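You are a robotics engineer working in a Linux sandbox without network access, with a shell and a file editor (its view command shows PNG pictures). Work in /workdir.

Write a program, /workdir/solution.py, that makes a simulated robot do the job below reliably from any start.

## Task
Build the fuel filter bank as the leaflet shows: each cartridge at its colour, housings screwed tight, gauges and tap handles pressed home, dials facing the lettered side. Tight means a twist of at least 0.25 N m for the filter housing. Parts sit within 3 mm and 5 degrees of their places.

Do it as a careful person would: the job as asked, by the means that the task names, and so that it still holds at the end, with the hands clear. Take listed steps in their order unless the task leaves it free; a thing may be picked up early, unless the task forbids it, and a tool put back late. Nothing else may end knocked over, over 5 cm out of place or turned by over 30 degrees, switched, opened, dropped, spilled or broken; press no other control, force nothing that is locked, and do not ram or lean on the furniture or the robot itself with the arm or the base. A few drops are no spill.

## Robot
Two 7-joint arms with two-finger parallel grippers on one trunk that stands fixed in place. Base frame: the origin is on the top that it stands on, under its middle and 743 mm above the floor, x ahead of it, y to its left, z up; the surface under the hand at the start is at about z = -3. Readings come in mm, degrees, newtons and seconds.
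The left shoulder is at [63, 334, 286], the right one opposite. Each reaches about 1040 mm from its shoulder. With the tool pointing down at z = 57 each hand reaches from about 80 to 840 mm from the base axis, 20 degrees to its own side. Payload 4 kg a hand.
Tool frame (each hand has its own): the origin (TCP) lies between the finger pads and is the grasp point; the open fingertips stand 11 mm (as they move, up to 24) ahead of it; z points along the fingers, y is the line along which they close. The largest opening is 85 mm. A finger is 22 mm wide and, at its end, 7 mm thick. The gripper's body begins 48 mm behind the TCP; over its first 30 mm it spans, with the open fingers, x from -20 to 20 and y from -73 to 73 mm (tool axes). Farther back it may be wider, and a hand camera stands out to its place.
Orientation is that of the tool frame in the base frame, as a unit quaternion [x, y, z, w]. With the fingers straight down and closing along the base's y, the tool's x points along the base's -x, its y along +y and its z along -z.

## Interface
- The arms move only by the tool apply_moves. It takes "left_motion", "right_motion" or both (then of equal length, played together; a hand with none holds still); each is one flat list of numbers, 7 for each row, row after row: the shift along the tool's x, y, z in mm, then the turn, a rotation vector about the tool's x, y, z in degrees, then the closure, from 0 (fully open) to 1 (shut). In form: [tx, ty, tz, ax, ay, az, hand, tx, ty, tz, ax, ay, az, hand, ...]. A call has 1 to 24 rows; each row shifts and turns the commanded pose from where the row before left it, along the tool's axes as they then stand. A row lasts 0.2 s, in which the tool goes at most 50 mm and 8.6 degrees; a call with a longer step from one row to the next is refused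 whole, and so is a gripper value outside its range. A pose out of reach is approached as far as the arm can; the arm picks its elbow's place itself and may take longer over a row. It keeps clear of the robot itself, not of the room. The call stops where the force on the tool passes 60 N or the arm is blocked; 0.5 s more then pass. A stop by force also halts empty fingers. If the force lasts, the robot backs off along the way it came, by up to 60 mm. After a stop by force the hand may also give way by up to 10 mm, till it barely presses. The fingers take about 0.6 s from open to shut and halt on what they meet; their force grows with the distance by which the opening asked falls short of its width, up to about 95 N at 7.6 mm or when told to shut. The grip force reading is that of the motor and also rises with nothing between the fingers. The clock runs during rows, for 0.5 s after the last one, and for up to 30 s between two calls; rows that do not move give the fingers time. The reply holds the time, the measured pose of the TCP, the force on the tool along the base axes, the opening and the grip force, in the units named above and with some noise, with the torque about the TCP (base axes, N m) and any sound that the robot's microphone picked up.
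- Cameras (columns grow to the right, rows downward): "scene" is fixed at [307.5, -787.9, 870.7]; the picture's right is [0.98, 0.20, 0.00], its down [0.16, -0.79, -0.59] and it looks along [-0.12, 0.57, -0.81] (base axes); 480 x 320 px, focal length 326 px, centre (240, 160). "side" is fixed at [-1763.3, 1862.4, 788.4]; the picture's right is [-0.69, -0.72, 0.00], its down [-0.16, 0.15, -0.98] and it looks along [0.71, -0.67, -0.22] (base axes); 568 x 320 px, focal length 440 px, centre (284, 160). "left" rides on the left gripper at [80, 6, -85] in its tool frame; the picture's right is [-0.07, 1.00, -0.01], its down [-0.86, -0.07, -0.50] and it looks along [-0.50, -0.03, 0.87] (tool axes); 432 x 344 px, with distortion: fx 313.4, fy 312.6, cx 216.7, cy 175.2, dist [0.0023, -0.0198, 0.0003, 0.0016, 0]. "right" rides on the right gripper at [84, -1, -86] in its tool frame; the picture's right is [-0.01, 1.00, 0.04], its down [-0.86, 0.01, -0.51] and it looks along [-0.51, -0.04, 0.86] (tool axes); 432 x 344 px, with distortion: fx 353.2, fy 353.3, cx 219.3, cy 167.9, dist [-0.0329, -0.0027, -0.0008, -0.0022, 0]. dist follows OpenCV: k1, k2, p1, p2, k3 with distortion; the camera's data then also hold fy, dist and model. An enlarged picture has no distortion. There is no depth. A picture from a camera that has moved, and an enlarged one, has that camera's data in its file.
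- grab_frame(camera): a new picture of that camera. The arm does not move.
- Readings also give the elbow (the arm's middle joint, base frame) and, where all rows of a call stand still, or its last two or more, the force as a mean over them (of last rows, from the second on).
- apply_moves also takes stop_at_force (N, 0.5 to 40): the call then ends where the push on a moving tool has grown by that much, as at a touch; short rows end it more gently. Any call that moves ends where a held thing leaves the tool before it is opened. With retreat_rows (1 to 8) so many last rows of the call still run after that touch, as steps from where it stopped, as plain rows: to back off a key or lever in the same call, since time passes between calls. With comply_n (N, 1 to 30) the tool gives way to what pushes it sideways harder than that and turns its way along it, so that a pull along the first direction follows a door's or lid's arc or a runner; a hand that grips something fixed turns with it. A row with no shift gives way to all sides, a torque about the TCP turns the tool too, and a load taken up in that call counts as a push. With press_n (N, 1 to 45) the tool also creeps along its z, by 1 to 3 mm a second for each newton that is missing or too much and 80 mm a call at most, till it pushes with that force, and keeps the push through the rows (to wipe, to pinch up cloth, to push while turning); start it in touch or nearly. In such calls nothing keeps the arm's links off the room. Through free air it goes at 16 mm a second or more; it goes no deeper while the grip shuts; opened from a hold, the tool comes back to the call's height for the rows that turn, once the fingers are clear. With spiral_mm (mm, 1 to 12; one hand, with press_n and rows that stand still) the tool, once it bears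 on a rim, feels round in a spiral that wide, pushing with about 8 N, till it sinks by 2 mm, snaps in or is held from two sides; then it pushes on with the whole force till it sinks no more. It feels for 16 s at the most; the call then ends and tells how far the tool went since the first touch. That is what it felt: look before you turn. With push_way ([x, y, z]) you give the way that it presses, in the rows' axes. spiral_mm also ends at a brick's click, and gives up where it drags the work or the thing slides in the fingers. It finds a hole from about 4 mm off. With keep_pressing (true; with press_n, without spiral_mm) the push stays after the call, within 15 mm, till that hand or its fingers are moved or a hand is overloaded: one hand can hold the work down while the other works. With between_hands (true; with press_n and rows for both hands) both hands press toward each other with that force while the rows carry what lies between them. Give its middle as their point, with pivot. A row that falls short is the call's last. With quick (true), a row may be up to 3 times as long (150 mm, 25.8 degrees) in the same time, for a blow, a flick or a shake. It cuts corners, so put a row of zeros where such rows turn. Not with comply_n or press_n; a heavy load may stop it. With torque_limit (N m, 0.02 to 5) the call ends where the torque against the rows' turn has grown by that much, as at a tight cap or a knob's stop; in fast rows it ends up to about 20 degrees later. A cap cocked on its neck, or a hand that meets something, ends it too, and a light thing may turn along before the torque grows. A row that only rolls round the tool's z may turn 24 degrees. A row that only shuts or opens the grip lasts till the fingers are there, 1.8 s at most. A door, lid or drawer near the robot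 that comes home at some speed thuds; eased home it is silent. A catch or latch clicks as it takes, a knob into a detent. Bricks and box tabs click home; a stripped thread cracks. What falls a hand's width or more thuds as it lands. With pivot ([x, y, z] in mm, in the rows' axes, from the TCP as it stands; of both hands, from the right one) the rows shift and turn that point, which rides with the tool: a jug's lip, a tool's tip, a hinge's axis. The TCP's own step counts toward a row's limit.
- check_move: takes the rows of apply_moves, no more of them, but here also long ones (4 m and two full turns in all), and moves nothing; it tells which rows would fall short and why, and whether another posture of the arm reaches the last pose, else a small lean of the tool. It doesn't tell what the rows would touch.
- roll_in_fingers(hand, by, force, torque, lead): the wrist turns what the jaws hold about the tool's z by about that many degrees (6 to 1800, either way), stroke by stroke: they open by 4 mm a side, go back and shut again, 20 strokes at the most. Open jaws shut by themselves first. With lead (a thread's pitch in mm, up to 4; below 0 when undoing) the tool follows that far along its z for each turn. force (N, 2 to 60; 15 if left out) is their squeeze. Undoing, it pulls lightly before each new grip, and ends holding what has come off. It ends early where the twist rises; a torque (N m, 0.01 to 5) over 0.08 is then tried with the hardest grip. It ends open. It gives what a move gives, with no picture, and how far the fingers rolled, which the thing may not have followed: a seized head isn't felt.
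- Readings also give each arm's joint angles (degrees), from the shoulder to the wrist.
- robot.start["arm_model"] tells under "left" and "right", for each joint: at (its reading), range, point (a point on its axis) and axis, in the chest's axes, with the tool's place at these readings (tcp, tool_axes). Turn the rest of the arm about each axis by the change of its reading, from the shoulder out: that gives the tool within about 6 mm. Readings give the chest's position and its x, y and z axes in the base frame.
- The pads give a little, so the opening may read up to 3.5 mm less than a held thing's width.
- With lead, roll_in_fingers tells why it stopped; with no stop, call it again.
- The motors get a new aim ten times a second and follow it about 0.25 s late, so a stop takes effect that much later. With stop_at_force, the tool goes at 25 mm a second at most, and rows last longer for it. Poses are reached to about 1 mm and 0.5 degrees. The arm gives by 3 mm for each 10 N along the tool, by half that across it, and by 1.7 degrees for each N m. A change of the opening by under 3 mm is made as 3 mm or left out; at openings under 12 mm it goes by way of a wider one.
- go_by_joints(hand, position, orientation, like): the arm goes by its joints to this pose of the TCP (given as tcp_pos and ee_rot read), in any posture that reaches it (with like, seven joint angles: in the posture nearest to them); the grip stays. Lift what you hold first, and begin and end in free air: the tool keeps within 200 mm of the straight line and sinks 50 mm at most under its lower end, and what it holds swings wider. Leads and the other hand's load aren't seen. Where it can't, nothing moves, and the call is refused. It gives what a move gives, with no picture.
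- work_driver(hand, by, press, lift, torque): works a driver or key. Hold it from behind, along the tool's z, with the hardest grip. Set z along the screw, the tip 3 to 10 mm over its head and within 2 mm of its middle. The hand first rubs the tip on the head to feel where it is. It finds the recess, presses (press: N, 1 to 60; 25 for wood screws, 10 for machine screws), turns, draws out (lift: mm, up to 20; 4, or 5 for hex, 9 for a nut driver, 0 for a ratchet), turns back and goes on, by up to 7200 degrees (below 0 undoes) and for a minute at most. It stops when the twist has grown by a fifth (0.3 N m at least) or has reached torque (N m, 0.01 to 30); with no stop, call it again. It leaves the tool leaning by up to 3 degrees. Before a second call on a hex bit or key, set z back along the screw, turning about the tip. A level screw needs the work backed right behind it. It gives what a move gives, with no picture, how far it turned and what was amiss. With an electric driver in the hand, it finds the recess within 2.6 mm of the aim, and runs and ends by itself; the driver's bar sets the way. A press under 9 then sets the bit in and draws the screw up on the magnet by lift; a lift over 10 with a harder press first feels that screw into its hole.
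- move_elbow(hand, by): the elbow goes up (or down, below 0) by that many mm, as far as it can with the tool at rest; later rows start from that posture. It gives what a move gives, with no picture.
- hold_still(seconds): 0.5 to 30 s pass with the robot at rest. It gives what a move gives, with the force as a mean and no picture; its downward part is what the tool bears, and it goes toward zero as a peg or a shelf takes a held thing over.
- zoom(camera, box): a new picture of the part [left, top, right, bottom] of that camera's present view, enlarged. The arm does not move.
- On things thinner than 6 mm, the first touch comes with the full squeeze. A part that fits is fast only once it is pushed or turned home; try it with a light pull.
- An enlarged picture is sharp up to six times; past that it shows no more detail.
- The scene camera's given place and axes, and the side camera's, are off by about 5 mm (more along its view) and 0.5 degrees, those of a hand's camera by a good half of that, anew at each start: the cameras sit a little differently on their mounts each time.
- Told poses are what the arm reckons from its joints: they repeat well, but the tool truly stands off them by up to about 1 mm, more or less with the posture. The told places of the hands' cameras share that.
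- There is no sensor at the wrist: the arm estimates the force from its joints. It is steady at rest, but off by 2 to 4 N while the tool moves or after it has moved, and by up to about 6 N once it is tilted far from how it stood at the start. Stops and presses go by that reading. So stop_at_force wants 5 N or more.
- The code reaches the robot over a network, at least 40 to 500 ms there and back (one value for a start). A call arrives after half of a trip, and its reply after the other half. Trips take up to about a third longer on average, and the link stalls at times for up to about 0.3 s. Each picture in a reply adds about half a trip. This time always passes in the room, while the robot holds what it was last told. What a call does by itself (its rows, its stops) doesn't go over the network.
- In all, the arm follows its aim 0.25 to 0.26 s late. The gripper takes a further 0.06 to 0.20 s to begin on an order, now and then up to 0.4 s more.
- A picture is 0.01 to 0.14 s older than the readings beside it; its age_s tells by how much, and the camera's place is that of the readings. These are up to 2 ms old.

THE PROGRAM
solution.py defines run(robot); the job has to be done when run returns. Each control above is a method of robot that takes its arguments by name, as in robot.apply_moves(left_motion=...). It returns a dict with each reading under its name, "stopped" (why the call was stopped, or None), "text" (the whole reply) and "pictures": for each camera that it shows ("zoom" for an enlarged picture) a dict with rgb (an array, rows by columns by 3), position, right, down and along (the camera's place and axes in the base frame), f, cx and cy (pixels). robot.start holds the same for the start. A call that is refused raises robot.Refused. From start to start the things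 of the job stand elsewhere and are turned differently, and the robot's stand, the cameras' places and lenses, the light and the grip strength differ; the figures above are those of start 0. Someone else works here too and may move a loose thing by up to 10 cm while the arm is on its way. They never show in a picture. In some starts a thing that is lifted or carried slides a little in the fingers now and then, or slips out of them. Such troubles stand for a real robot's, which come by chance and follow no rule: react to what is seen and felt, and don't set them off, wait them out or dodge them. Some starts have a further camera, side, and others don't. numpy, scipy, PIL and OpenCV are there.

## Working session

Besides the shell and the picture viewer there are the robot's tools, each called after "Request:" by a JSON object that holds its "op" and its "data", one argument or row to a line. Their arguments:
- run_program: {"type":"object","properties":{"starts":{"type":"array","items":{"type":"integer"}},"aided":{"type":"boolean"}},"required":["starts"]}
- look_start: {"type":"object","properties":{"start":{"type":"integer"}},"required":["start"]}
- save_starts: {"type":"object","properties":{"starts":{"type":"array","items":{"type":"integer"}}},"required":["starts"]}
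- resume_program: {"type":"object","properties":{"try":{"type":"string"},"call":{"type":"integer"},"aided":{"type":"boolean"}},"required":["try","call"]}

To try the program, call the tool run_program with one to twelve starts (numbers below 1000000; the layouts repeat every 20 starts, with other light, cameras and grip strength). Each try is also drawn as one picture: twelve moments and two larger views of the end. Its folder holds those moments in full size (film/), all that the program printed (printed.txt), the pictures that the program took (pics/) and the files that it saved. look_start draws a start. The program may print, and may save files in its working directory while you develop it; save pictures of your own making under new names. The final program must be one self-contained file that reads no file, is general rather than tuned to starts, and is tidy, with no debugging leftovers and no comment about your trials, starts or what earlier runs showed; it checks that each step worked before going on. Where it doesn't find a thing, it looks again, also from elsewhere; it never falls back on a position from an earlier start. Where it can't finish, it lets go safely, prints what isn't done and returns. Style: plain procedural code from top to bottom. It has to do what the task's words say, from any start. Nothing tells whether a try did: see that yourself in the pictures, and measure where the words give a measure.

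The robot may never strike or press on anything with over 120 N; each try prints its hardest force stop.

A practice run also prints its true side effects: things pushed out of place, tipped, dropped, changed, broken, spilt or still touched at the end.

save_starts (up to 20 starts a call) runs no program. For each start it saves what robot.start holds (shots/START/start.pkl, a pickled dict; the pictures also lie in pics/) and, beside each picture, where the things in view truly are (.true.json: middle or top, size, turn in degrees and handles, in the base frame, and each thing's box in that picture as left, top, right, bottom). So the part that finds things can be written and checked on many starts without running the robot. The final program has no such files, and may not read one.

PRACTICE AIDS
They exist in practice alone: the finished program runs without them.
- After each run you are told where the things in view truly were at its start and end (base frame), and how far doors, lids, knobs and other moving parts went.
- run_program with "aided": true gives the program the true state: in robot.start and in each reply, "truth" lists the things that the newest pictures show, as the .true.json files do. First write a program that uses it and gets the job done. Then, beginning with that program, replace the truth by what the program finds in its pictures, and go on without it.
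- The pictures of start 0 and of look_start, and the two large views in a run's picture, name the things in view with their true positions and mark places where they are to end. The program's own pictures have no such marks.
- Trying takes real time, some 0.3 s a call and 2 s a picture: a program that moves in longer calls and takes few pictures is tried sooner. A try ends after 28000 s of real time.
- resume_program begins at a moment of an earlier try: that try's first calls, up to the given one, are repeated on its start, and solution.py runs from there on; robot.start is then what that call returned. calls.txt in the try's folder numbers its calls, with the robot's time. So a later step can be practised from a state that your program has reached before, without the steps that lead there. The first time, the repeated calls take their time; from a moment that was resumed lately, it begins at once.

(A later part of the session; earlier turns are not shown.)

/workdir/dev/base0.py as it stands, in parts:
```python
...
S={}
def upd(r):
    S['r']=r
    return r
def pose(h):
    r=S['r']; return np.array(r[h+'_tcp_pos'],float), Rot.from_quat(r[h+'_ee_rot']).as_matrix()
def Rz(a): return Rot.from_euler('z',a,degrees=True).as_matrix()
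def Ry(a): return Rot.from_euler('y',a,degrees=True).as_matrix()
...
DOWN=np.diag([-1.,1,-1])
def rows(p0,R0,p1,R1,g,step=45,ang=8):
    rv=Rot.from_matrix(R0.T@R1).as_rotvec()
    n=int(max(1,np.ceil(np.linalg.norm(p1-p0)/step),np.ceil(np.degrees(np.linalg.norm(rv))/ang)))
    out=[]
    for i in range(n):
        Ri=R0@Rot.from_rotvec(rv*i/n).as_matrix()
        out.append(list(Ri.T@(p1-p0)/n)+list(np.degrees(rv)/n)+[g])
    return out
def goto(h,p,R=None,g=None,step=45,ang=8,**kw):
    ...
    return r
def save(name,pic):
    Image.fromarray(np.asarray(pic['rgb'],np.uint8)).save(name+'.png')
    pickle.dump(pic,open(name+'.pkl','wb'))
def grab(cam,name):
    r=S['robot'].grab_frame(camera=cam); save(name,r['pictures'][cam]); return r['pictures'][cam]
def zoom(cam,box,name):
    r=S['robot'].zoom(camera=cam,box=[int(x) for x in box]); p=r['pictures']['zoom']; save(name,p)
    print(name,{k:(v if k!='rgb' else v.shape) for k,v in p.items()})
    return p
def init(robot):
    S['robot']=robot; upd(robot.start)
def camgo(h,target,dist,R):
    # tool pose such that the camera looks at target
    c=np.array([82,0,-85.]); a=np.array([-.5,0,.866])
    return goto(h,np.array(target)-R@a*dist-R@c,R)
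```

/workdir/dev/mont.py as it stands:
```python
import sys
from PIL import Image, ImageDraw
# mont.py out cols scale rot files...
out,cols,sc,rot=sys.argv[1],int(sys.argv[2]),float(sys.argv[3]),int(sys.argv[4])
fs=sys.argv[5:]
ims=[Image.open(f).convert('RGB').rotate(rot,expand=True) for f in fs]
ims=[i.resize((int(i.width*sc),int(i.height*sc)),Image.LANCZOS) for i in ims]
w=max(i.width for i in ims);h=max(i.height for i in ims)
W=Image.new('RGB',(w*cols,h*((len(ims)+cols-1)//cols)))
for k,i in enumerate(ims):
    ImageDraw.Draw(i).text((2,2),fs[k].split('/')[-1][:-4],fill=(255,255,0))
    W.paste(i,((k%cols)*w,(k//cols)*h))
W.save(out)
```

View /workdir/v/m.png

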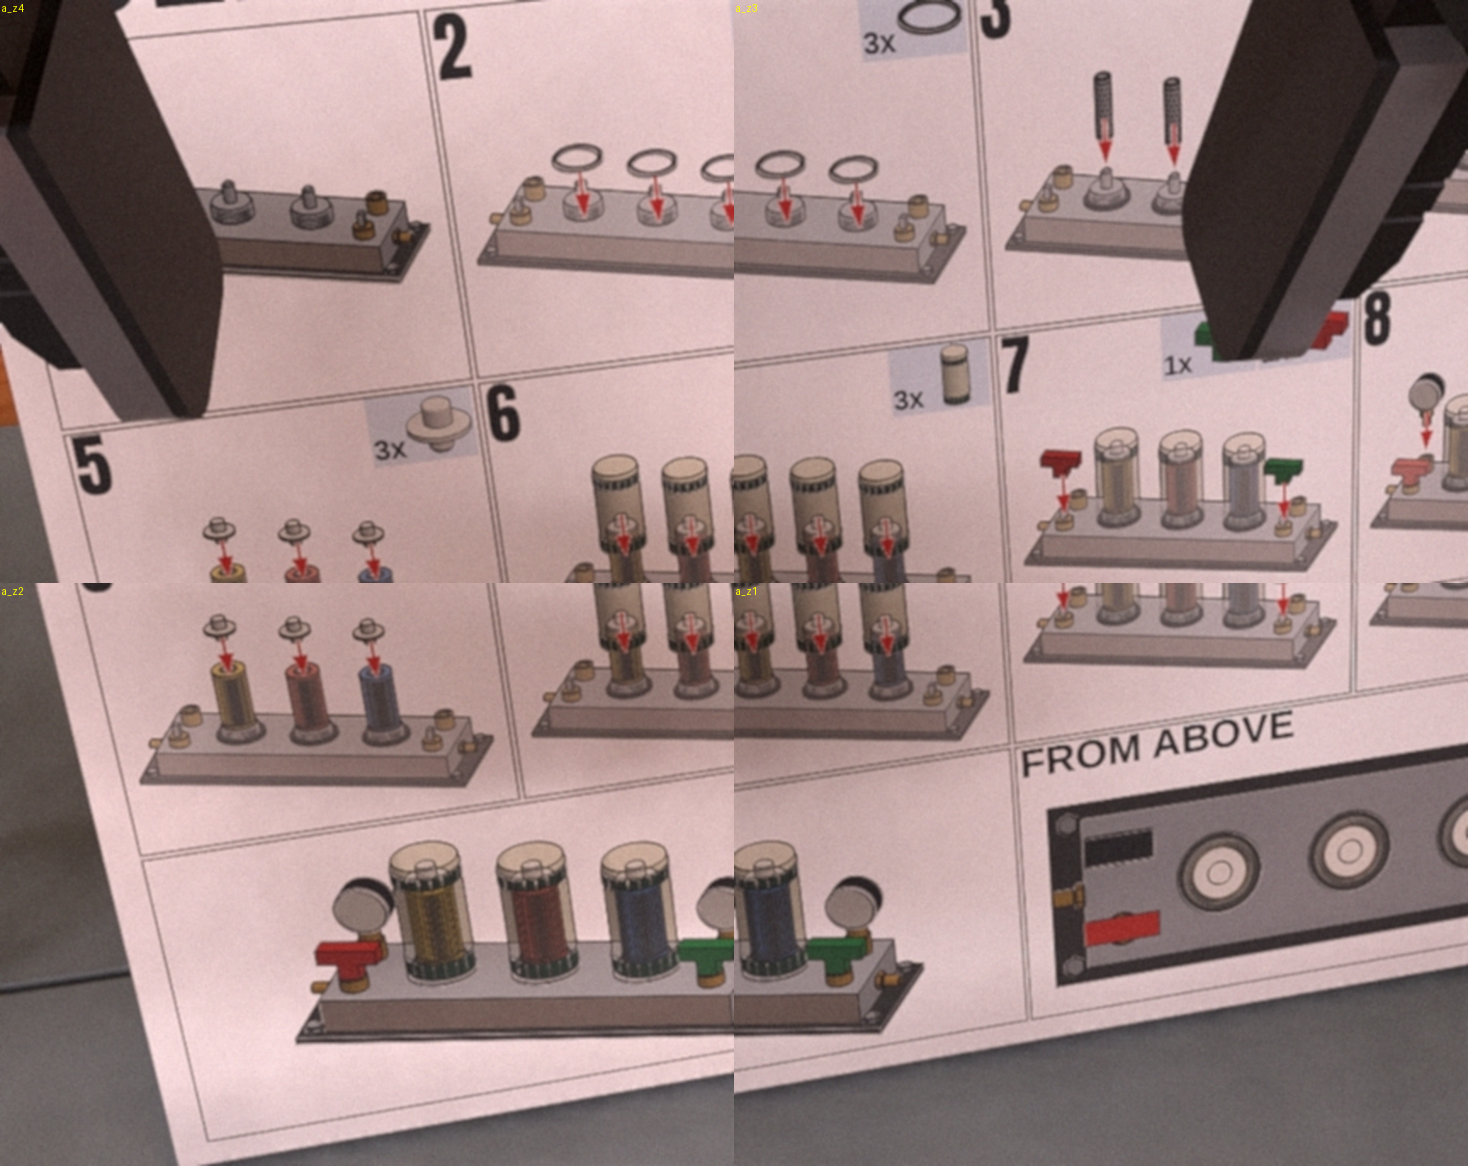

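View /workdir/v/m2.png

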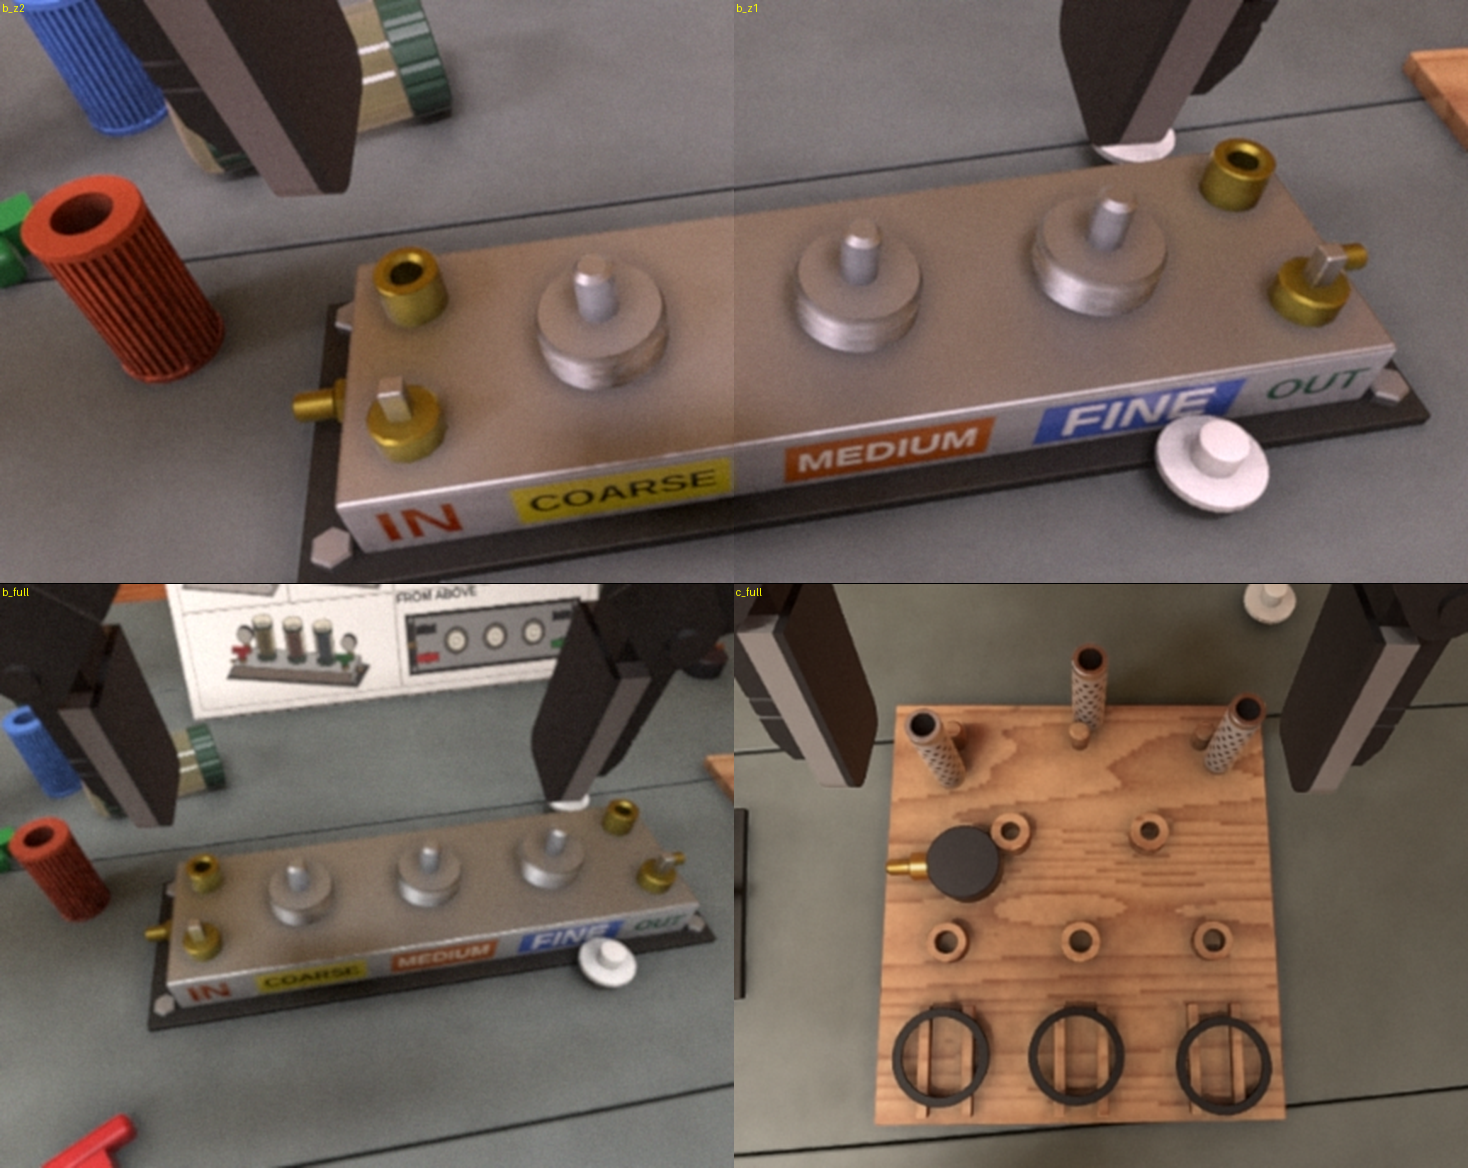

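```bash
cd /workdir; cat >> dev/base0.py <<'EOF'
def campose(h):
    s=S['robot'].start; pic=s['pictures'][h]
    p0=np.array(s[h+'_tcp_pos']); R0=Rot.from_quat(s[h+'_ee_rot']).as_matrix()
    c=R0.T@(pic['position']-p0); A=R0.T@np.array([pic['right'],pic['down'],pic['along']]).T
    p,R=pose(h)
    return p+R@c,R@A,pic
def zoomat(h,P,size,name):
    c,A,pic=campose(h)
    q=A.T@(np.array(P)-c)
    u=pic['cx']+pic['f']*q[0]/q[2]; v=pic['cy']+pic['f']*q[1]/q[2]
    w=max(36,size/2*pic['f']/q[2]*1.25); hh=w*0.8
    u=np.clip(u,w,432-w); v=np.clip(v,hh,344-hh)
    r=S['robot'].zoom(camera=h,box=[int(u-w),int(v-hh),int(u+w),int(v+hh)]); p=r['pictures']['zoom']; save(name,p); return p
EOF
cat > dev/e1.py <<'EOF'
def run(robot):
    init(robot)
    r=camgo('left',[600,10,150],330,Ry(-25)@DOWN)
    grab('left','a_full')
    zoomat('left',[640,-100,170],130,'a_4')
    zoomat('left',[600,-100,110],130,'a_8')
    goto('left',[400,300,300],DOWN)
    camgo('left',[410,153,21],280,Ry(15)@DOWN)
    zoomat('left',[410,153,21],110,'h_top')
    camgo('left',[410,153,21],300,Rz(-100)@Ry(-15)@DOWN)
    zoomat('left',[410,153,21],110,'h_a')
    zoomat('left',[301,187,30],80,'c_a')
    zoomat('left',[350,240,5],60,'t_a')
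    zoomat('left',[250,80,40],80,'s_a')
    camgo('left',[308,428,47],300,Rz(-170)@Ry(-25)@DOWN)
    zoomat('left',[308,428,47],120,'h_st')
    goto('left',[400,300,300],Rz(-90)@DOWN)
    camgo('left',[350,240,5],300,Rz(-10)@Ry(0)@DOWN)
    zoomat('left',[350,240,5],60,'t_b')
    grab('left','t_full')
    zoomat('left',[429,239,30],80,'c_b')
    camgo('right',[475,-514,10],260,Ry(-35)@DOWN)
    zoomat('right',[475,-514,10],50,'p_a')
    camgo('right',[305,-328,16],260,Rz(-80)@Ry(-5)@DOWN)
    zoomat('right',[305,-328,16],70,'g_a')
    zoomat('right',[206,-330,16],70,'r_a')
    zoomat('right',[360,-326,39],80,'tu_a')
    goto('right',[400,-300,300],DOWN)
    camgo('right',[410,153,21],280,Rz(100)@Ry(-15)@DOWN)
    zoomat('right',[410,153,21],110,'h_b')
    camgo('right',[290,-150,40],260,Rz(90)@Ry(25)@DOWN)
    zoomat('right',[290,-170,40],80,'s_b')
EOF
cat dev/base0.py dev/e1.py > solution.py
```

```text
(no output)
```

Request:
{"op": "run_program", "data": {
  "starts": [0],
  "aided": true
}}

```text
start 0: the program crashed; ended at 12 s after 14 calls; force stops 0; side effects: none; picture: runs/003_start0/film.png
truly, at the start (base frame, mm): seal ring middle [206.0, -330.0, 16.0], turned 70.0 degrees; core tube middle [360.0, -326.0, 39.0], turned -168.0 degrees; coarse cartridge middle [388.0, 305.0, 30.0], turned 51.0 degrees; end plug middle [220.0, -141.0, 10.0], turned -14.0 degrees; seal ring middle [207.0, -399.0, 16.0], turned 102.0 degrees; core tube middle [395.0, -404.0, 39.0], turned 104.0 degrees; medium cartridge middle [301.0, 187.0, 30.0], turned -146.0 degrees; end plug middle [475.0, -514.0, 10.0], turned 169.0 degrees; seal ring middle [202.0, -475.0, 16.0], turned 94.0 degrees; core tube middle [371.0, -479.0, 39.0], turned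 -7.0 degrees; fine cartridge middle [429.0, 239.0, 30.0], turned 20.0 degrees; end plug middle [360.0, -161.0, 10.0], turned -41.0 degrees; filter housing middle [308.0, 428.0, 47.0], turned -115.0 degrees; filter housing middle [556.0, 261.0, 21.0], turned 138.0 degrees; filter housing middle [410.0, 153.0, 21.0], turned -70.0 degrees; pressure gauge middle [305.0, -328.0, 16.0], turned 2.0 degrees
truly, at the end (base frame, mm): seal ring middle [206.0, -330.0, 16.0], turned 70.0 degrees; core tube middle [360.0, -326.0, 39.0], turned -168.0 degrees; coarse cartridge middle [388.0, 305.0, 30.0], turned 51.0 degrees; end plug middle [220.0, -141.0, 10.0], turned -14.0 degrees; seal ring middle [207.0, -399.0, 16.0], turned 102.0 degrees; core tube middle [395.0, -404.0, 39.0], turned 104.0 degrees; medium cartridge middle [301.0, 187.0, 30.0], turned -146.0 degrees; end plug middle [475.0, -514.0, 10.0], turned 169.0 degrees; seal ring middle [202.0, -475.0, 16.0], turned 94.0 degrees; core tube middle [371.0, -479.0, 39.0], turned -7.0 degrees; fine cartridge middle [429.0, 239.0, 30.0], turned 20.0 degrees; end plug middle [360.0, -161.0, 10.0], turned -41.0 degrees; filter housing middle [308.0, 428.0, 47.0], turned -115.0 degrees; filter housing middle [556.0, 261.0, 21.0], turned 138.0 degrees; filter housing middle [410.0, 153.0, 21.0], turned -70.0 degrees; pressure gauge middle [305.0, -328.0, 16.0], turned 2.0 degrees
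goto left [439.9  10.  296.9] err [-0.  -0.2  0.3] 0.23 F [0.6, 0.8, 0.3] w 85.2 t 1.4
goto left [400 300 300] err [-1.6  0.6 -0.5] 0.43 F [0.8, 1.0, 0.0] w 85.2 t 4.1
goto left [394.7 153.  188.1] err [0.9 0.7 0.9] 0.44 F [-0.1, 0.3, -1.1] w 85.2 t 6.4
goto left [429.3 262.2 172.2] err [ -7.5 -20.5   1.6] 17.09 F [1.1, 0.4, -0.8] w 85.2 t 10.8
goto left [441.4 451.5 176.7] err [ -19.8 -208.3   -3.2] 86.31 F [2.6, 0.1, -0.2] w 85.2 t 12.3
Traceback (most recent call last):
  File "solution.py", line 77, in run
    zoomat('left',[308,428,47],120,'h_st')
    ~~~~~~^^^^^^^^^^^^^^^^^^^^^^^^^^^^^^^^
  File "solution.py", line 61, in zoomat
    r=S['robot'].zoom(camera=h,box=[int(u-w),int(v-hh),int(u+w),int(v+hh)]); p=r['pictures']['zoom']; save(name,p); return p
Refused: -89 is not a number from 0 to 432
```

```bash
cd /workdir; python3 - <<'EOF'
s=open('dev/base0.py').read()
a=s.index('def rows('); b=s.index('def save(')
new='''
SH={'left':np.array([60,330.]),'right':np.array([60,-330.])}
def split(h,p,R):
    z=R[:,2]; ax=np.cross([0,0,-1.],z); s=np.linalg.norm(ax)
    t=ax/max(s,1e-9)*np.arctan2(s,-z[2])
    x=Rot.from_rotvec(-t).apply(R[:,0])
    w=p-310*z
    hd=np.degrees(np.arctan2(*(w[:2]-SH[h])[::-1]))
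    yaw=np.degrees(np.arctan2(x[1],x[0]))
    return t,yaw,hd
def wrap(a): return (a+180)%360-180
def torows(ps,g):
    out=[]
    for (p,R),(q,Q) in zip(ps[:-1],ps[1:]):
        out.append(list(R.T@(q-p))+list(np.degrees(Rot.from_matrix(R.T@Q).as_rotvec()))+[g])
    return out
def rows(h,p0,R0,p1,R1,g,step=45,ang=8):
    t0,y0,h0=split(h,p0,R0); t1,y1,h1=split(h,p1,R1)
    q7=S['r'][h+'_joint angles'][6]*(-1 if h=='left' else 1)
    y0=h0+q7+wrap(y0-h0-q7); y1=h1+wrap(y1-h1)
    if abs(wrap(y1-y0))<30 and np.linalg.norm(p1-p0)<250: y1=y0+wrap(y1-y0)
    n=1
    while True:
        ps=[(p0+(p1-p0)*s,Rot.from_rotvec(t0+(t1-t0)*s).as_matrix()@Rz(y0+(y1-y0)*s+180)@DOWN) for s in np.linspace(0,1,n+1)]
        out=np.array(torows(ps,g))
        if np.linalg.norm(out[:,:3],axis=1).max()<=step and np.linalg.norm(out[:,3:6],axis=1).max()<=ang: return out
        n+=1
def goto(h,p,R=None,g=None,step=45,ang=8,**kw):
    p0,R0=pose(h)
    if R is None: R=R0
    if g is None: g=S.get('g'+h,0.)
    S['g'+h]=g
    rs=rows(h,p0,R0,np.array(p,float),R,g,step,ang)
    for i in range(0,len(rs),24):
        r=upd(S['robot'].apply_moves(**{h+'_motion':[float(x) for row in rs[i:i+24] for x in row]},**kw))
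        if r['stopped']: print('STOP',r['stopped']); break
    q,Q=pose(h)
    print('goto',h,np.round(p,1),'err',np.round(q-p,1),round(np.degrees(Rot.from_matrix(Q.T@R).magnitude()),2),'F',r[h+'_ft_force'],'w',r[h+'_gripper_width'],'t',r['t'],'q',np.round(r[h+'_joint angles']),extra(r))
    return r
def extra(r):
    return ' | '.join(l for l in r['text'].split('\\n') if not l.startswith(('t:','left_','right_','chest','left joints','right joints')))
'''
s=s[:a]+new+s[b:]
s=s.replace("w=max(36,size/2*pic['f']/q[2]*1.25)","w=min(200,max(36,size/2*pic['f']/q[2]*1.25))")
open('dev/base0.py','w').write(s)
EOF
cat dev/base0.py dev/e1.py > solution.py
```

```text
(no output)
```

Request:
{"op": "run_program", "data": {
  "starts": [0]
}}

```text
start 0: the program ran to its end; ended at 53 s after 34 calls; force stops 0; side effects: none; picture: runs/004_start0/film.png
truly, at the start (base frame, mm): seal ring middle [206.0, -330.0, 16.0], turned 70.0 degrees; core tube middle [360.0, -326.0, 39.0], turned -168.0 degrees; coarse cartridge middle [388.0, 305.0, 30.0], turned 51.0 degrees; end plug middle [220.0, -141.0, 10.0], turned -14.0 degrees; seal ring middle [207.0, -399.0, 16.0], turned 102.0 degrees; core tube middle [395.0, -404.0, 39.0], turned 104.0 degrees; medium cartridge middle [301.0, 187.0, 30.0], turned -146.0 degrees; end plug middle [475.0, -514.0, 10.0], turned 169.0 degrees; seal ring middle [202.0, -475.0, 16.0], turned 94.0 degrees; core tube middle [371.0, -479.0, 39.0], turned -7.0 degrees; fine cartridge middle [429.0, 239.0, 30.0], turned 20.0 degrees; end plug middle [360.0, -161.0, 10.0], turned -41.0 degrees; filter housing middle [308.0, 428.0, 47.0], turned -115.0 degrees; filter housing middle [556.0, 261.0, 21.0], turned 138.0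 degrees; filter housing middle [410.0, 153.0, 21.0], turned -70.0 degrees; pressure gauge middle [305.0, -328.0, 16.0], turned 2.0 degrees
truly, at the end (base frame, mm): seal ring middle [206.0, -330.0, 16.0], turned 70.0 degrees; core tube middle [360.0, -326.0, 39.0], turned -168.0 degrees; coarse cartridge middle [388.0, 305.0, 30.0], turned 51.0 degrees; end plug middle [220.0, -141.0, 10.0], turned -14.0 degrees; seal ring middle [207.0, -399.0, 16.0], turned 102.0 degrees; core tube middle [395.0, -404.0, 39.0], turned 104.0 degrees; medium cartridge middle [301.0, 187.0, 30.0], turned -146.0 degrees; end plug middle [475.0, -514.0, 10.0], turned 169.0 degrees; seal ring middle [202.0, -475.0, 16.0], turned 94.0 degrees; core tube middle [371.0, -479.0, 39.0], turned -7.0 degrees; fine cartridge middle [429.0, 239.0, 30.0], turned 20.0 degrees; end plug middle [360.0, -161.0, 10.0], turned -41.0 degrees; filter housing middle [308.0, 428.0, 47.0], turned -115.0 degrees; filter housing middle [556.0, 261.0, 21.0], turned 138.0 degrees; filter housing middle [410.0, 153.0, 21.0], turned -70.0 degrees; pressure gauge middle [305.0, -328.0, 16.0], turned 2.0 degrees
goto left [439.9  10.  296.9] err [0.4 0.2 0.6] 0.17 F [0.1, 0.5, 0.3] w 85.2 t 1.4 q [ 48.  16.  -6.  95.  26.  56. 115.] 
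goto left [400 300 300] err [-1.2  0.1 -1.2] 0.34 F [1.5, 1.3, -0.4] w 85.2 t 4.2 q [ 10.   5.   6. 103.  -1.  72. 176.] 
goto left [394.7 153.  188.1] err [-0.9 -0.3 -0. ] 0.39 F [1.1, -0.1, -0.8] w 85.2 t 5.9 q [ 18.  27.  -7.  97.  -3.  70. 157.] 
goto left [429.3 262.2 172.2] err [1.  0.2 0.2] 0.45 F [0.6, 0.7, 0.2] w 85.2 t 14.1 q [ 37.  28.  54. 112. -40.  65. -42.] 
goto left [441.4 451.5 176.7] err [0.6 0.2 0.9] 0.34 F [1.7, 0.3, -1.4] w 85.2 t 17.2 q [  6.  42.  38.  84. -16.  86.  24.] 
goto left [400 300 300] err [ 0.2 -0.7 -0.4] 0.34 F [-0.1, 1.3, -1.0] w 85.2 t 20.2 q [ 72.  14.  83. 104. -15.  75. -75.] 
goto left [283.  251.8 179.8] err [-1.  -0.2  1.5] 0.35 F [1.9, 1.4, 0.8] w 85.2 t 28.3 q [ 62.   0.  43. 133.   0.  47. 171.] 
goto right [ 355.3 -514.    97.3] err [ 8.5  1.7 16.1] 2.85 F [-0.3, 0.6, -0.3] w 85.2 t 32.5 q [ -44.   21.   12.  145. -100.   30.  -30.] right hand out of reach, approached as far as the arm can: row 6 (row 6: joint 4 at its end (1 is at the shoulder); short by 18.0 mm and 3.0 degrees)
goto right [ 294.6 -268.9  151.4] err [ 105.7 -261.1   17.1] 145.0 F [-0.6, -0.6, 0.8] w 85.2 t 41.5 q [-108.   50.  -85.  130. -122.  -27.  127.] 
goto right [ 400 -300  300] err [ 1.000e-01 -1.145e+02 -6.720e+01] 113.56 F [-1.4, -0.3, 0.4] w 85.2 t 46.6 q [ -57.   83. -140.  123. -110. -117.  175.] right hand out of reach, approached as far as the arm can: row 1 (row 1: joint 6, 7 at its end (1 is at the shoulder); short by 9.0 mm and 7.0 degrees)
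goto right [426.8  57.7 158.1] err [-2.   0.5 -1.7] 0.42 F [0.9, 0.3, 0.6] w 85.2 t 51.2 q [   2.   58.  -76.   90. -128.  -64.   18.] 
goto right [ 290.  -134.3  187.3] err [-0.6 -1.4 -0.3] 0.36 F [0.1, 0.7, -0.4] w 85.2 t 53.3 q [  12.   41.  -68.  108. -140.  -87.   -6.]
```

```bash
cd /workdir; R=runs/004_start0; python3 dev/mont.py v/m.png 4 1 180 $R/{a_4,a_8,h_top,h_a,h_b,h_st,c_a,c_b,t_a,t_b,s_a,s_b,p_a,t_full}.png
```

```text
(no output)
```

View /workdir/v/m.png

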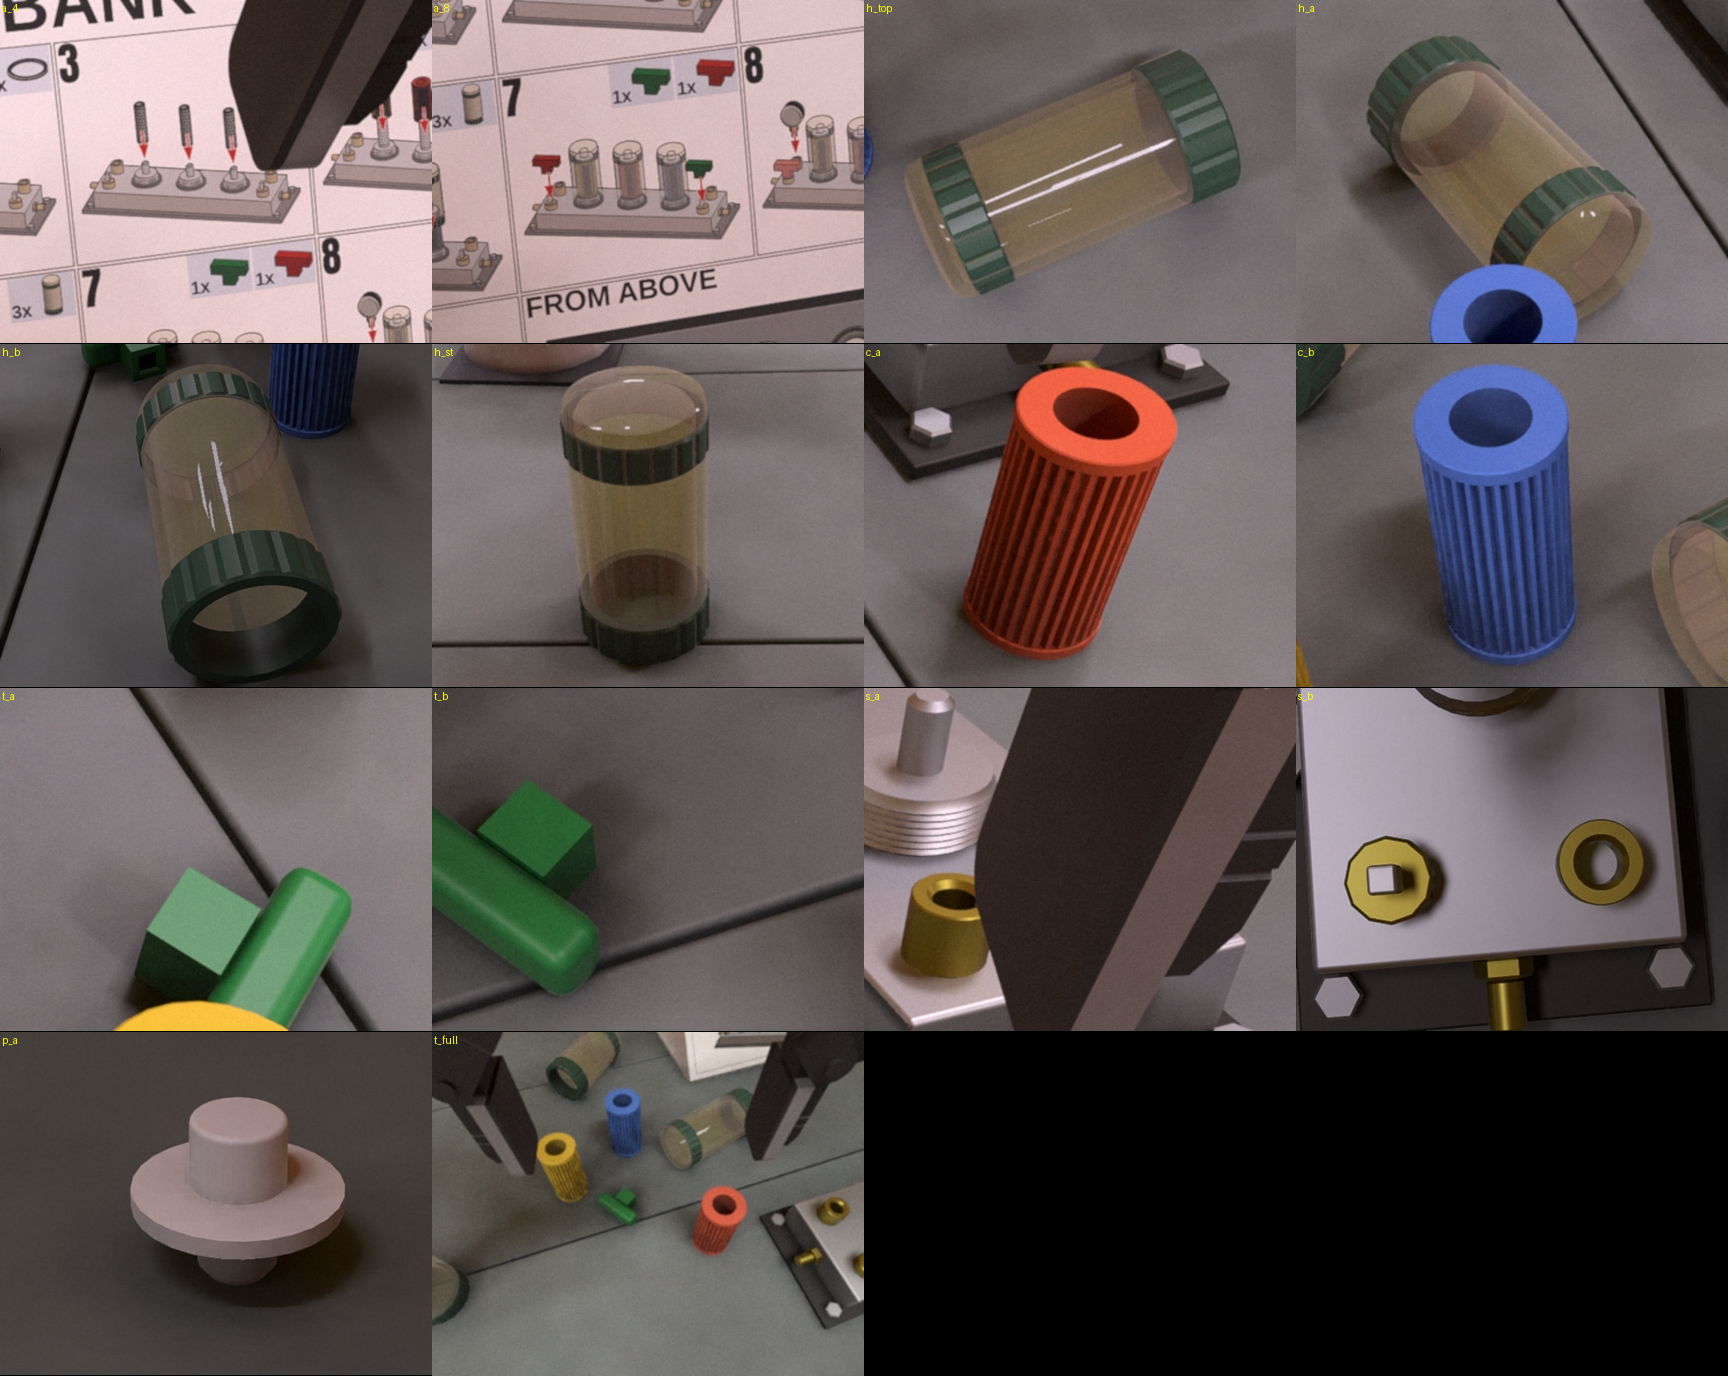

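```bash
cd /workdir; cat > dev/kin0.py <<'EOF'
def skew(a): return np.array([[0,-a[2],a[1]],[a[2],0,-a[0]],[-a[1],a[0],0]])
def fk(h,q):
    m=S['robot'].start['arm_model'][h]; ch=np.array(S['robot'].start['chest position'])
    R=np.eye(3); t=np.zeros(3); pts=[]; axs=[]
    for a,P,d in zip(m['axis'],m['point'],np.radians(np.array(q)-m['at'])):
        a=np.array(a)/np.linalg.norm(a); P=np.array(P)+ch
        pts.append(R@P+t); axs.append(R@a)
        K=skew(a); Q=np.eye(3)+np.sin(d)*K+(1-np.cos(d))*K@K
        t=R@(P-Q@P)+t; R=R@Q
    return R@(np.array(m['tcp'])+ch)+t, R@np.array(m['tool_axes']).T, np.array(pts), np.array(axs)
def ik(h,p,R,q,n=20):
    q=np.array(q,float)
    for i in range(n):
        P,Q,pts,axs=fk(h,q)
        e=np.r_[p-P,300*Rot.from_matrix(R@Q.T).as_rotvec()]
        if np.linalg.norm(e)<.1: return q
        J=np.vstack([np.cross(axs,P-pts).T,300*axs.T])
        d=np.degrees(J.T@np.linalg.solve(J@J.T+25*np.eye(6),e))
        q+=d*min(1,20/np.abs(d).max())
    return None
def seeds(h,p,R,psi):
    sg=1 if h=='left' else -1
    Sh=np.array([60,330*sg,285.8]); W=p-309.6*R[:,2]; d=W-Sh; L=np.linalg.norm(d); a,b=420.8,314.3
    if L>a+b-1 or L<200: return []
    u=d/L; up=np.array([0,0,1.])-u[2]*u; up/=np.linalg.norm(up); v=Rot.from_rotvec(u*np.radians(psi)).apply(up)
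    x=(a*a-b*b+L*L)/(2*L); E=x*u+np.sqrt(a*a-x*x)*v
    out=[]
    for s in (1,-1):
        a1=np.degrees(np.arctan2(s*E[1],s*E[0])); a2=s*np.degrees(np.arccos(E[2]/a))
        M=Rz(a1)@Ry(a2); f=M.T@(d-E)/b
        a3=np.degrees(np.arctan2(f[1],f[0])); a4=np.degrees(np.arccos(f[2]))
        M=M@Rz(a3)@Ry(a4); z=M.T@R[:,2]
        for w in (1,-1):
            a5=np.degrees(np.arctan2(w*z[1],w*z[0])); a6=w*np.degrees(np.arccos(z[2]))
            x7=(M@Rz(a5)@Ry(a6)).T@R[:,0]
            a7=np.degrees(np.arctan2(-x7[1],-x7[0]))
            out.append(np.array([-sg*a1,a2,sg*a3,a4,sg*a5,a6,sg*a7]))
    return out
LIM=np.array([170,122,170,143,170,113,170])
def best(h,p,R):
    c=[]
    for psi in range(-60,61,10):
        for q in seeds(h,p,R,psi):
            if (np.abs(q)<LIM).all(): c.append((abs(psi)+.3*abs(q[2])+.3*abs(q[4]),q))
    for _,q in sorted(c,key=lambda x:x[0]):
        q2=ik(h,p,R,q)
        if q2 is not None and (np.abs(q2)<LIM).all(): return q2
def jgo(h,p,R):
    p=np.array(p,float); q=best(h,p,R); t=S['r']['t']
    if q is None: print('NO IK',h,p); return
    try:
        r=upd(S['robot'].go_by_joints(hand=h,position=[float(x) for x in p],orientation=[float(x) for x in Rot.from_matrix(R).as_quat()],like=[float(x) for x in q]))
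    except S['robot'].Refused as e:
        print('REFUSED',h,p,np.round(q),e); return
    P,Q=pose(h); F=fk(h,r[h+'_joint angles'])
    print('jgo',h,np.round(p),'err',np.round(P-p,1),round(np.degrees(Rot.from_matrix(Q.T@R).magnitude()),2),'q',np.round(q),'dq',np.round(r[h+'_joint angles']-q,1),'fkerr',np.round(F[0]-P,1),'dt',round(r['t']-t,1),r['stopped'],extra(r))
    return r
def jcam(h,target,dist,R):
    c=np.array([82,0,-85.]); a=np.array([-.5,0,.866])
    return jgo(h,np.array(target)-R@a*dist-R@c,R)
def frame(z,x):
    z=np.array(z,float); z/=np.linalg.norm(z); x=np.array(x,float); x-=z*(x@z); x/=np.linalg.norm(x)
    return np.array([x,np.cross(z,x),z]).T
def grip(h,g):
    S['g'+h]=g
    r=upd(S['robot'].apply_moves(**{h+'_motion':[0,0,0,0,0,0,g]}))
    print('grip',h,round(g,3),r[h+'_gripper_width'],r[h+'_grasp_force'],r[h+'_tcp_pos'],r[h+'_ft_force'],r['t'],extra(r)); return r
EOF
cat > dev/e1.py <<'EOF'
def run(robot):
    init(robot)
    jgo('left',[350,150,300],DOWN)
    jcam('right',[350,150,400],500,frame([0,.866,.5],[0,0,1])@Rz(180)@Ry(0)) if False else None
    Rr=frame([0,.866,-.5],[0,0,-1])
    jcam('right',[330,150,400],480,Rr)
    zoomat('right',[330,150,400],260,'g_side')
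    zoomat('right',[300,150,380],120,'g_side2')
    jgo('left',[350,150,300],Rz(-90)@DOWN)
    zoomat('right',[350,150,380],200,'g_open')
    grip('left',.5); zoomat('right',[350,150,380],200,'g_half')
    grip('left',.8); zoomat('right',[350,150,380],200,'g_08')
    grab('left','own08')
    grip('left',1); 
    grip('left',0)
    r=upd(robot.apply_moves(left_motion=[0,0,0,0,0,0,0]*3)); print(r['left_tcp_pos'])
    for i in range(4):
        r=upd(robot.apply_moves(left_motion=[0,45*(-1)**i,0,0,0,0,0])); print(r['left_tcp_pos'],r['t'])
    for i in range(3):
        r=upd(robot.hold_still(seconds=.5)); print(r['left_tcp_pos'],r['t'])
    jgo('left',[350,450,300],Rz(-90)@DOWN)
    jcam('right',[305,-328,16],300,Rz(-80)@Ry(-5)@DOWN)
    jcam('right',[305,-328,16],280,Rz(-170)@Ry(-25)@DOWN)
    zoomat('right',[305,-328,16],70,'g_a')
    zoomat('right',[206,-330,16],70,'r_a')
    zoomat('right',[360,-326,39],80,'tu_a')
    jcam('right',[305,-328,16],280,Rz(0)@Ry(28)@DOWN)
    zoomat('right',[305,-328,16],70,'g_b')
    zoomat('right',[206,-330,16],70,'r_b')
    zoomat('right',[360,-326,72],30,'tu_b')
    print(robot.check_move(right_motion=[0,0,0,0,0,100,0,0,0,0,0,0,100,0]))
EOF
cat dev/base0.py dev/kin0.py dev/e1.py > solution.py
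```

```text
(no output)
```

Request:
{"op": "run_program", "data": {
  "starts": [0]
}}

```text
start 0: the program ran to its end; ended at 60 s after 32 calls; force stops 0; side effects: none; picture: runs/005_start0/film.png
truly, at the start (base frame, mm): seal ring middle [206.0, -330.0, 16.0], turned 70.0 degrees; core tube middle [360.0, -326.0, 39.0], turned -168.0 degrees; coarse cartridge middle [388.0, 305.0, 30.0], turned 51.0 degrees; end plug middle [220.0, -141.0, 10.0], turned -14.0 degrees; seal ring middle [207.0, -399.0, 16.0], turned 102.0 degrees; core tube middle [395.0, -404.0, 39.0], turned 104.0 degrees; medium cartridge middle [301.0, 187.0, 30.0], turned -146.0 degrees; end plug middle [475.0, -514.0, 10.0], turned 169.0 degrees; seal ring middle [202.0, -475.0, 16.0], turned 94.0 degrees; core tube middle [371.0, -479.0, 39.0], turned -7.0 degrees; fine cartridge middle [429.0, 239.0, 30.0], turned 20.0 degrees; end plug middle [360.0, -161.0, 10.0], turned -41.0 degrees; filter housing middle [308.0, 428.0, 47.0], turned -115.0 degrees; filter housing middle [556.0, 261.0, 21.0], turned 138.0 degrees; filter housing middle [410.0, 153.0, 21.0], turned -70.0 degrees; pressure gauge middle [305.0, -328.0, 16.0], turned 2.0 degrees
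truly, at the end (base frame, mm): seal ring middle [206.0, -330.0, 16.0], turned 70.0 degrees; core tube middle [360.0, -326.0, 39.0], turned -168.0 degrees; coarse cartridge middle [388.0, 305.0, 30.0], turned 51.0 degrees; end plug middle [220.0, -141.0, 10.0], turned -14.0 degrees; seal ring middle [207.0, -399.0, 16.0], turned 102.0 degrees; core tube middle [395.0, -404.0, 39.0], turned 104.0 degrees; medium cartridge middle [301.0, 187.0, 30.0], turned -146.0 degrees; end plug middle [475.0, -514.0, 10.0], turned 169.0 degrees; seal ring middle [202.0, -475.0, 16.0], turned 94.0 degrees; core tube middle [371.0, -479.0, 39.0], turned -7.0 degrees; fine cartridge middle [429.0, 239.0, 30.0], turned 20.0 degrees; end plug middle [360.0, -161.0, 10.0], turned -41.0 degrees; filter housing middle [308.0, 428.0, 47.0], turned -115.0 degrees; filter housing middle [556.0, 261.0, 21.0], turned 138.0 degrees; filter housing middle [410.0, 153.0, 21.0], turned -70.0 degrees; pressure gauge middle [305.0, -328.0, 16.0], turned 2.0 degrees
jgo left [350. 150. 300.] err [-0.2 -0.2 -0.4] 0.43 q [ 32.   6.   0. 102.  -0.  72. 148.] dq [-2.6  0.  -3.1  0.1  0.6 -0.2 -0.6] fkerr [0.1 0.4 0. ] dt 2.8 None 
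jgo right [ 330. -215.  429.] err [ 0.3 -0.4 -0.1] 0.26 q [-30.   3.   0. 110. -50. 102. -55.] dq [ 6.5 -0.2  6.9  0.2 -0.1  0.2  0.1] fkerr [0.3 0.1 0. ] dt 5.2 None 
jgo left [350. 150. 300.] err [-0.3  0.3 -0.4] 0.2 q [  32.    6.    0.  102.   -0.   72. -122.] dq [ 4.1 -0.2  4.8  0.2 -0.7 -0.   1. ] fkerr [0.1 0.1 0.6] dt 14.6 None 
grip left 0.5 42.8 0.2 [349.7, 150.3, 299.5] [1.9, 1.4, 1.1] 23.9 
grip left 0.8 16.8 0.5 [349.7, 150.3, 299.5] [1.8, 1.4, 1.1] 25.2 
grip left 1 0.0 75.3 [349.7, 150.3, 299.5] [1.8, 1.3, 1.1] 26.6 
grip left 0 85.2 0.0 [350.0, 150.6, 300.3] [0.9, 0.7, 0.0] 28.2 
[350.0, 150.6, 300.2]
[395.5, 150.0, 300.0] 30.1
[349.9, 150.0, 300.0] 31.1
[395.6, 150.3, 299.6] 31.8
[349.6, 150.1, 299.9] 32.7
[350.1, 150.1, 299.8] 33.8
[350.1, 150.1, 299.8] 34.9
[350.1, 150.1, 299.8] 35.9
jgo left [350. 450. 300.] err [-0.1  0.1  0. ] 0.2 q [-23.   2.   0. 106.  -0.  72. -67.] dq [13.1 -0.3 13.8  0.3 -0.5  0.1  1. ] fkerr [-0.1  0.6  0.5] dt 3.5 None 
jgo right [ 291. -246.  184.] err [ 0.  -0.6  0.5] 0.22 q [ 26.   3.   0. 130.   6.  49.  70.] dq [-0.6 -0.  -0.3 -0.  -0.2  0.2  0.3] fkerr [-0.7 -0.4 -0.2] dt 7.0 None 
jgo right [ 422. -307.  134.] err [-0.   0.1 -0.4] 0.11 q [ 5. 37.  0. 93.  2. 74.  4.] dq [-0.   0.  -0.   0.1 -0.  -0.1  0. ] fkerr [-0.  -0.1 -0.1] dt 4.1 None 
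jgo right [ 328. -328.  182.] err [-0.   0.4  0.5] 0.29 q [-27.  31. -39. 106.  13.  78. 161.] dq [-1.1  0.8 -1.9 -0.3  0.7  0.5 -1.1] fkerr [ 0.5 -0.1 -0.6] dt 9.1 None 
{'stopped': None, 'text': 'every row is in reach', 'every row is in reach': '', 'pictures': {}}
```

```bash
cd /workdir; cat > dev/rect.py <<'EOF'
import numpy as np, cv2, pickle
def rect(pic,O,U,V,ur,vr,sc=2,grid=20):
    u,v=np.meshgrid(np.arange(ur[0],ur[1],1/sc),np.arange(vr[0],vr[1],1/sc))
    P=np.array(O)+u[...,None]*np.array(U)+v[...,None]*np.array(V)-pic['position']
    z=P@pic['along']; x=pic['cx']+pic['f']*(P@pic['right'])/z; y=pic['cy']+pic['f']*(P@pic['down'])/z
    im=cv2.remap(np.asarray(pic['rgb'],np.uint8),x.astype('f'),y.astype('f'),cv2.INTER_CUBIC)
    im=(255*(im/255.)**.6).astype(np.uint8)
    ov=im.copy()
    for a in range(-1000,1000,grid):
        if ur[0]<=a<ur[1]: cv2.line(ov,(int((a-ur[0])*sc),0),(int((a-ur[0])*sc),5000),(0,255,255),1); cv2.putText(im,str(a),(int((a-ur[0])*sc),12),0,.35,(255,255,0)); cv2.putText(ov,str(a),(int((a-ur[0])*sc),12),0,.35,(255,255,0))
        if vr[0]<=a<vr[1]: cv2.line(ov,(0,int((a-vr[0])*sc)),(5000,int((a-vr[0])*sc)),(0,255,255),1); cv2.putText(im,str(a),(0,int((a-vr[0])*sc)),0,.35,(255,255,0)); cv2.putText(ov,str(a),(0,int((a-vr[0])*sc)),0,.35,(255,255,0))
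    return cv2.addWeighted(im,.75,ov,.25,0)
def L(f): return pickle.load(open(f,'rb'))
EOF
python3 - <<'EOF'
import sys; sys.path.insert(0,'dev')
from rect import *
from PIL import Image
R='runs/005_start0/'
a=rect(L(R+'g_side.pkl'),[350,150,300],[-1,0,0],[0,0,-1],(-100,140),(-240,40))
b=[rect(L(R+n+'.pkl'),[350,150-11,300],[1,0,0],[0,0,-1],(-90,90),(-240,40)) for n in ['g_open','g_half','g_08']]
Image.fromarray(np.hstack([a]+b)).save('v/m.png')
EOF
R=runs/005_start0; python3 dev/mont.py v/m2.png 4 1 180 $R/{g_a,g_b,r_a,r_b,tu_a,tu_b,own08,g_side2}.png
```

```text
(no output)
```

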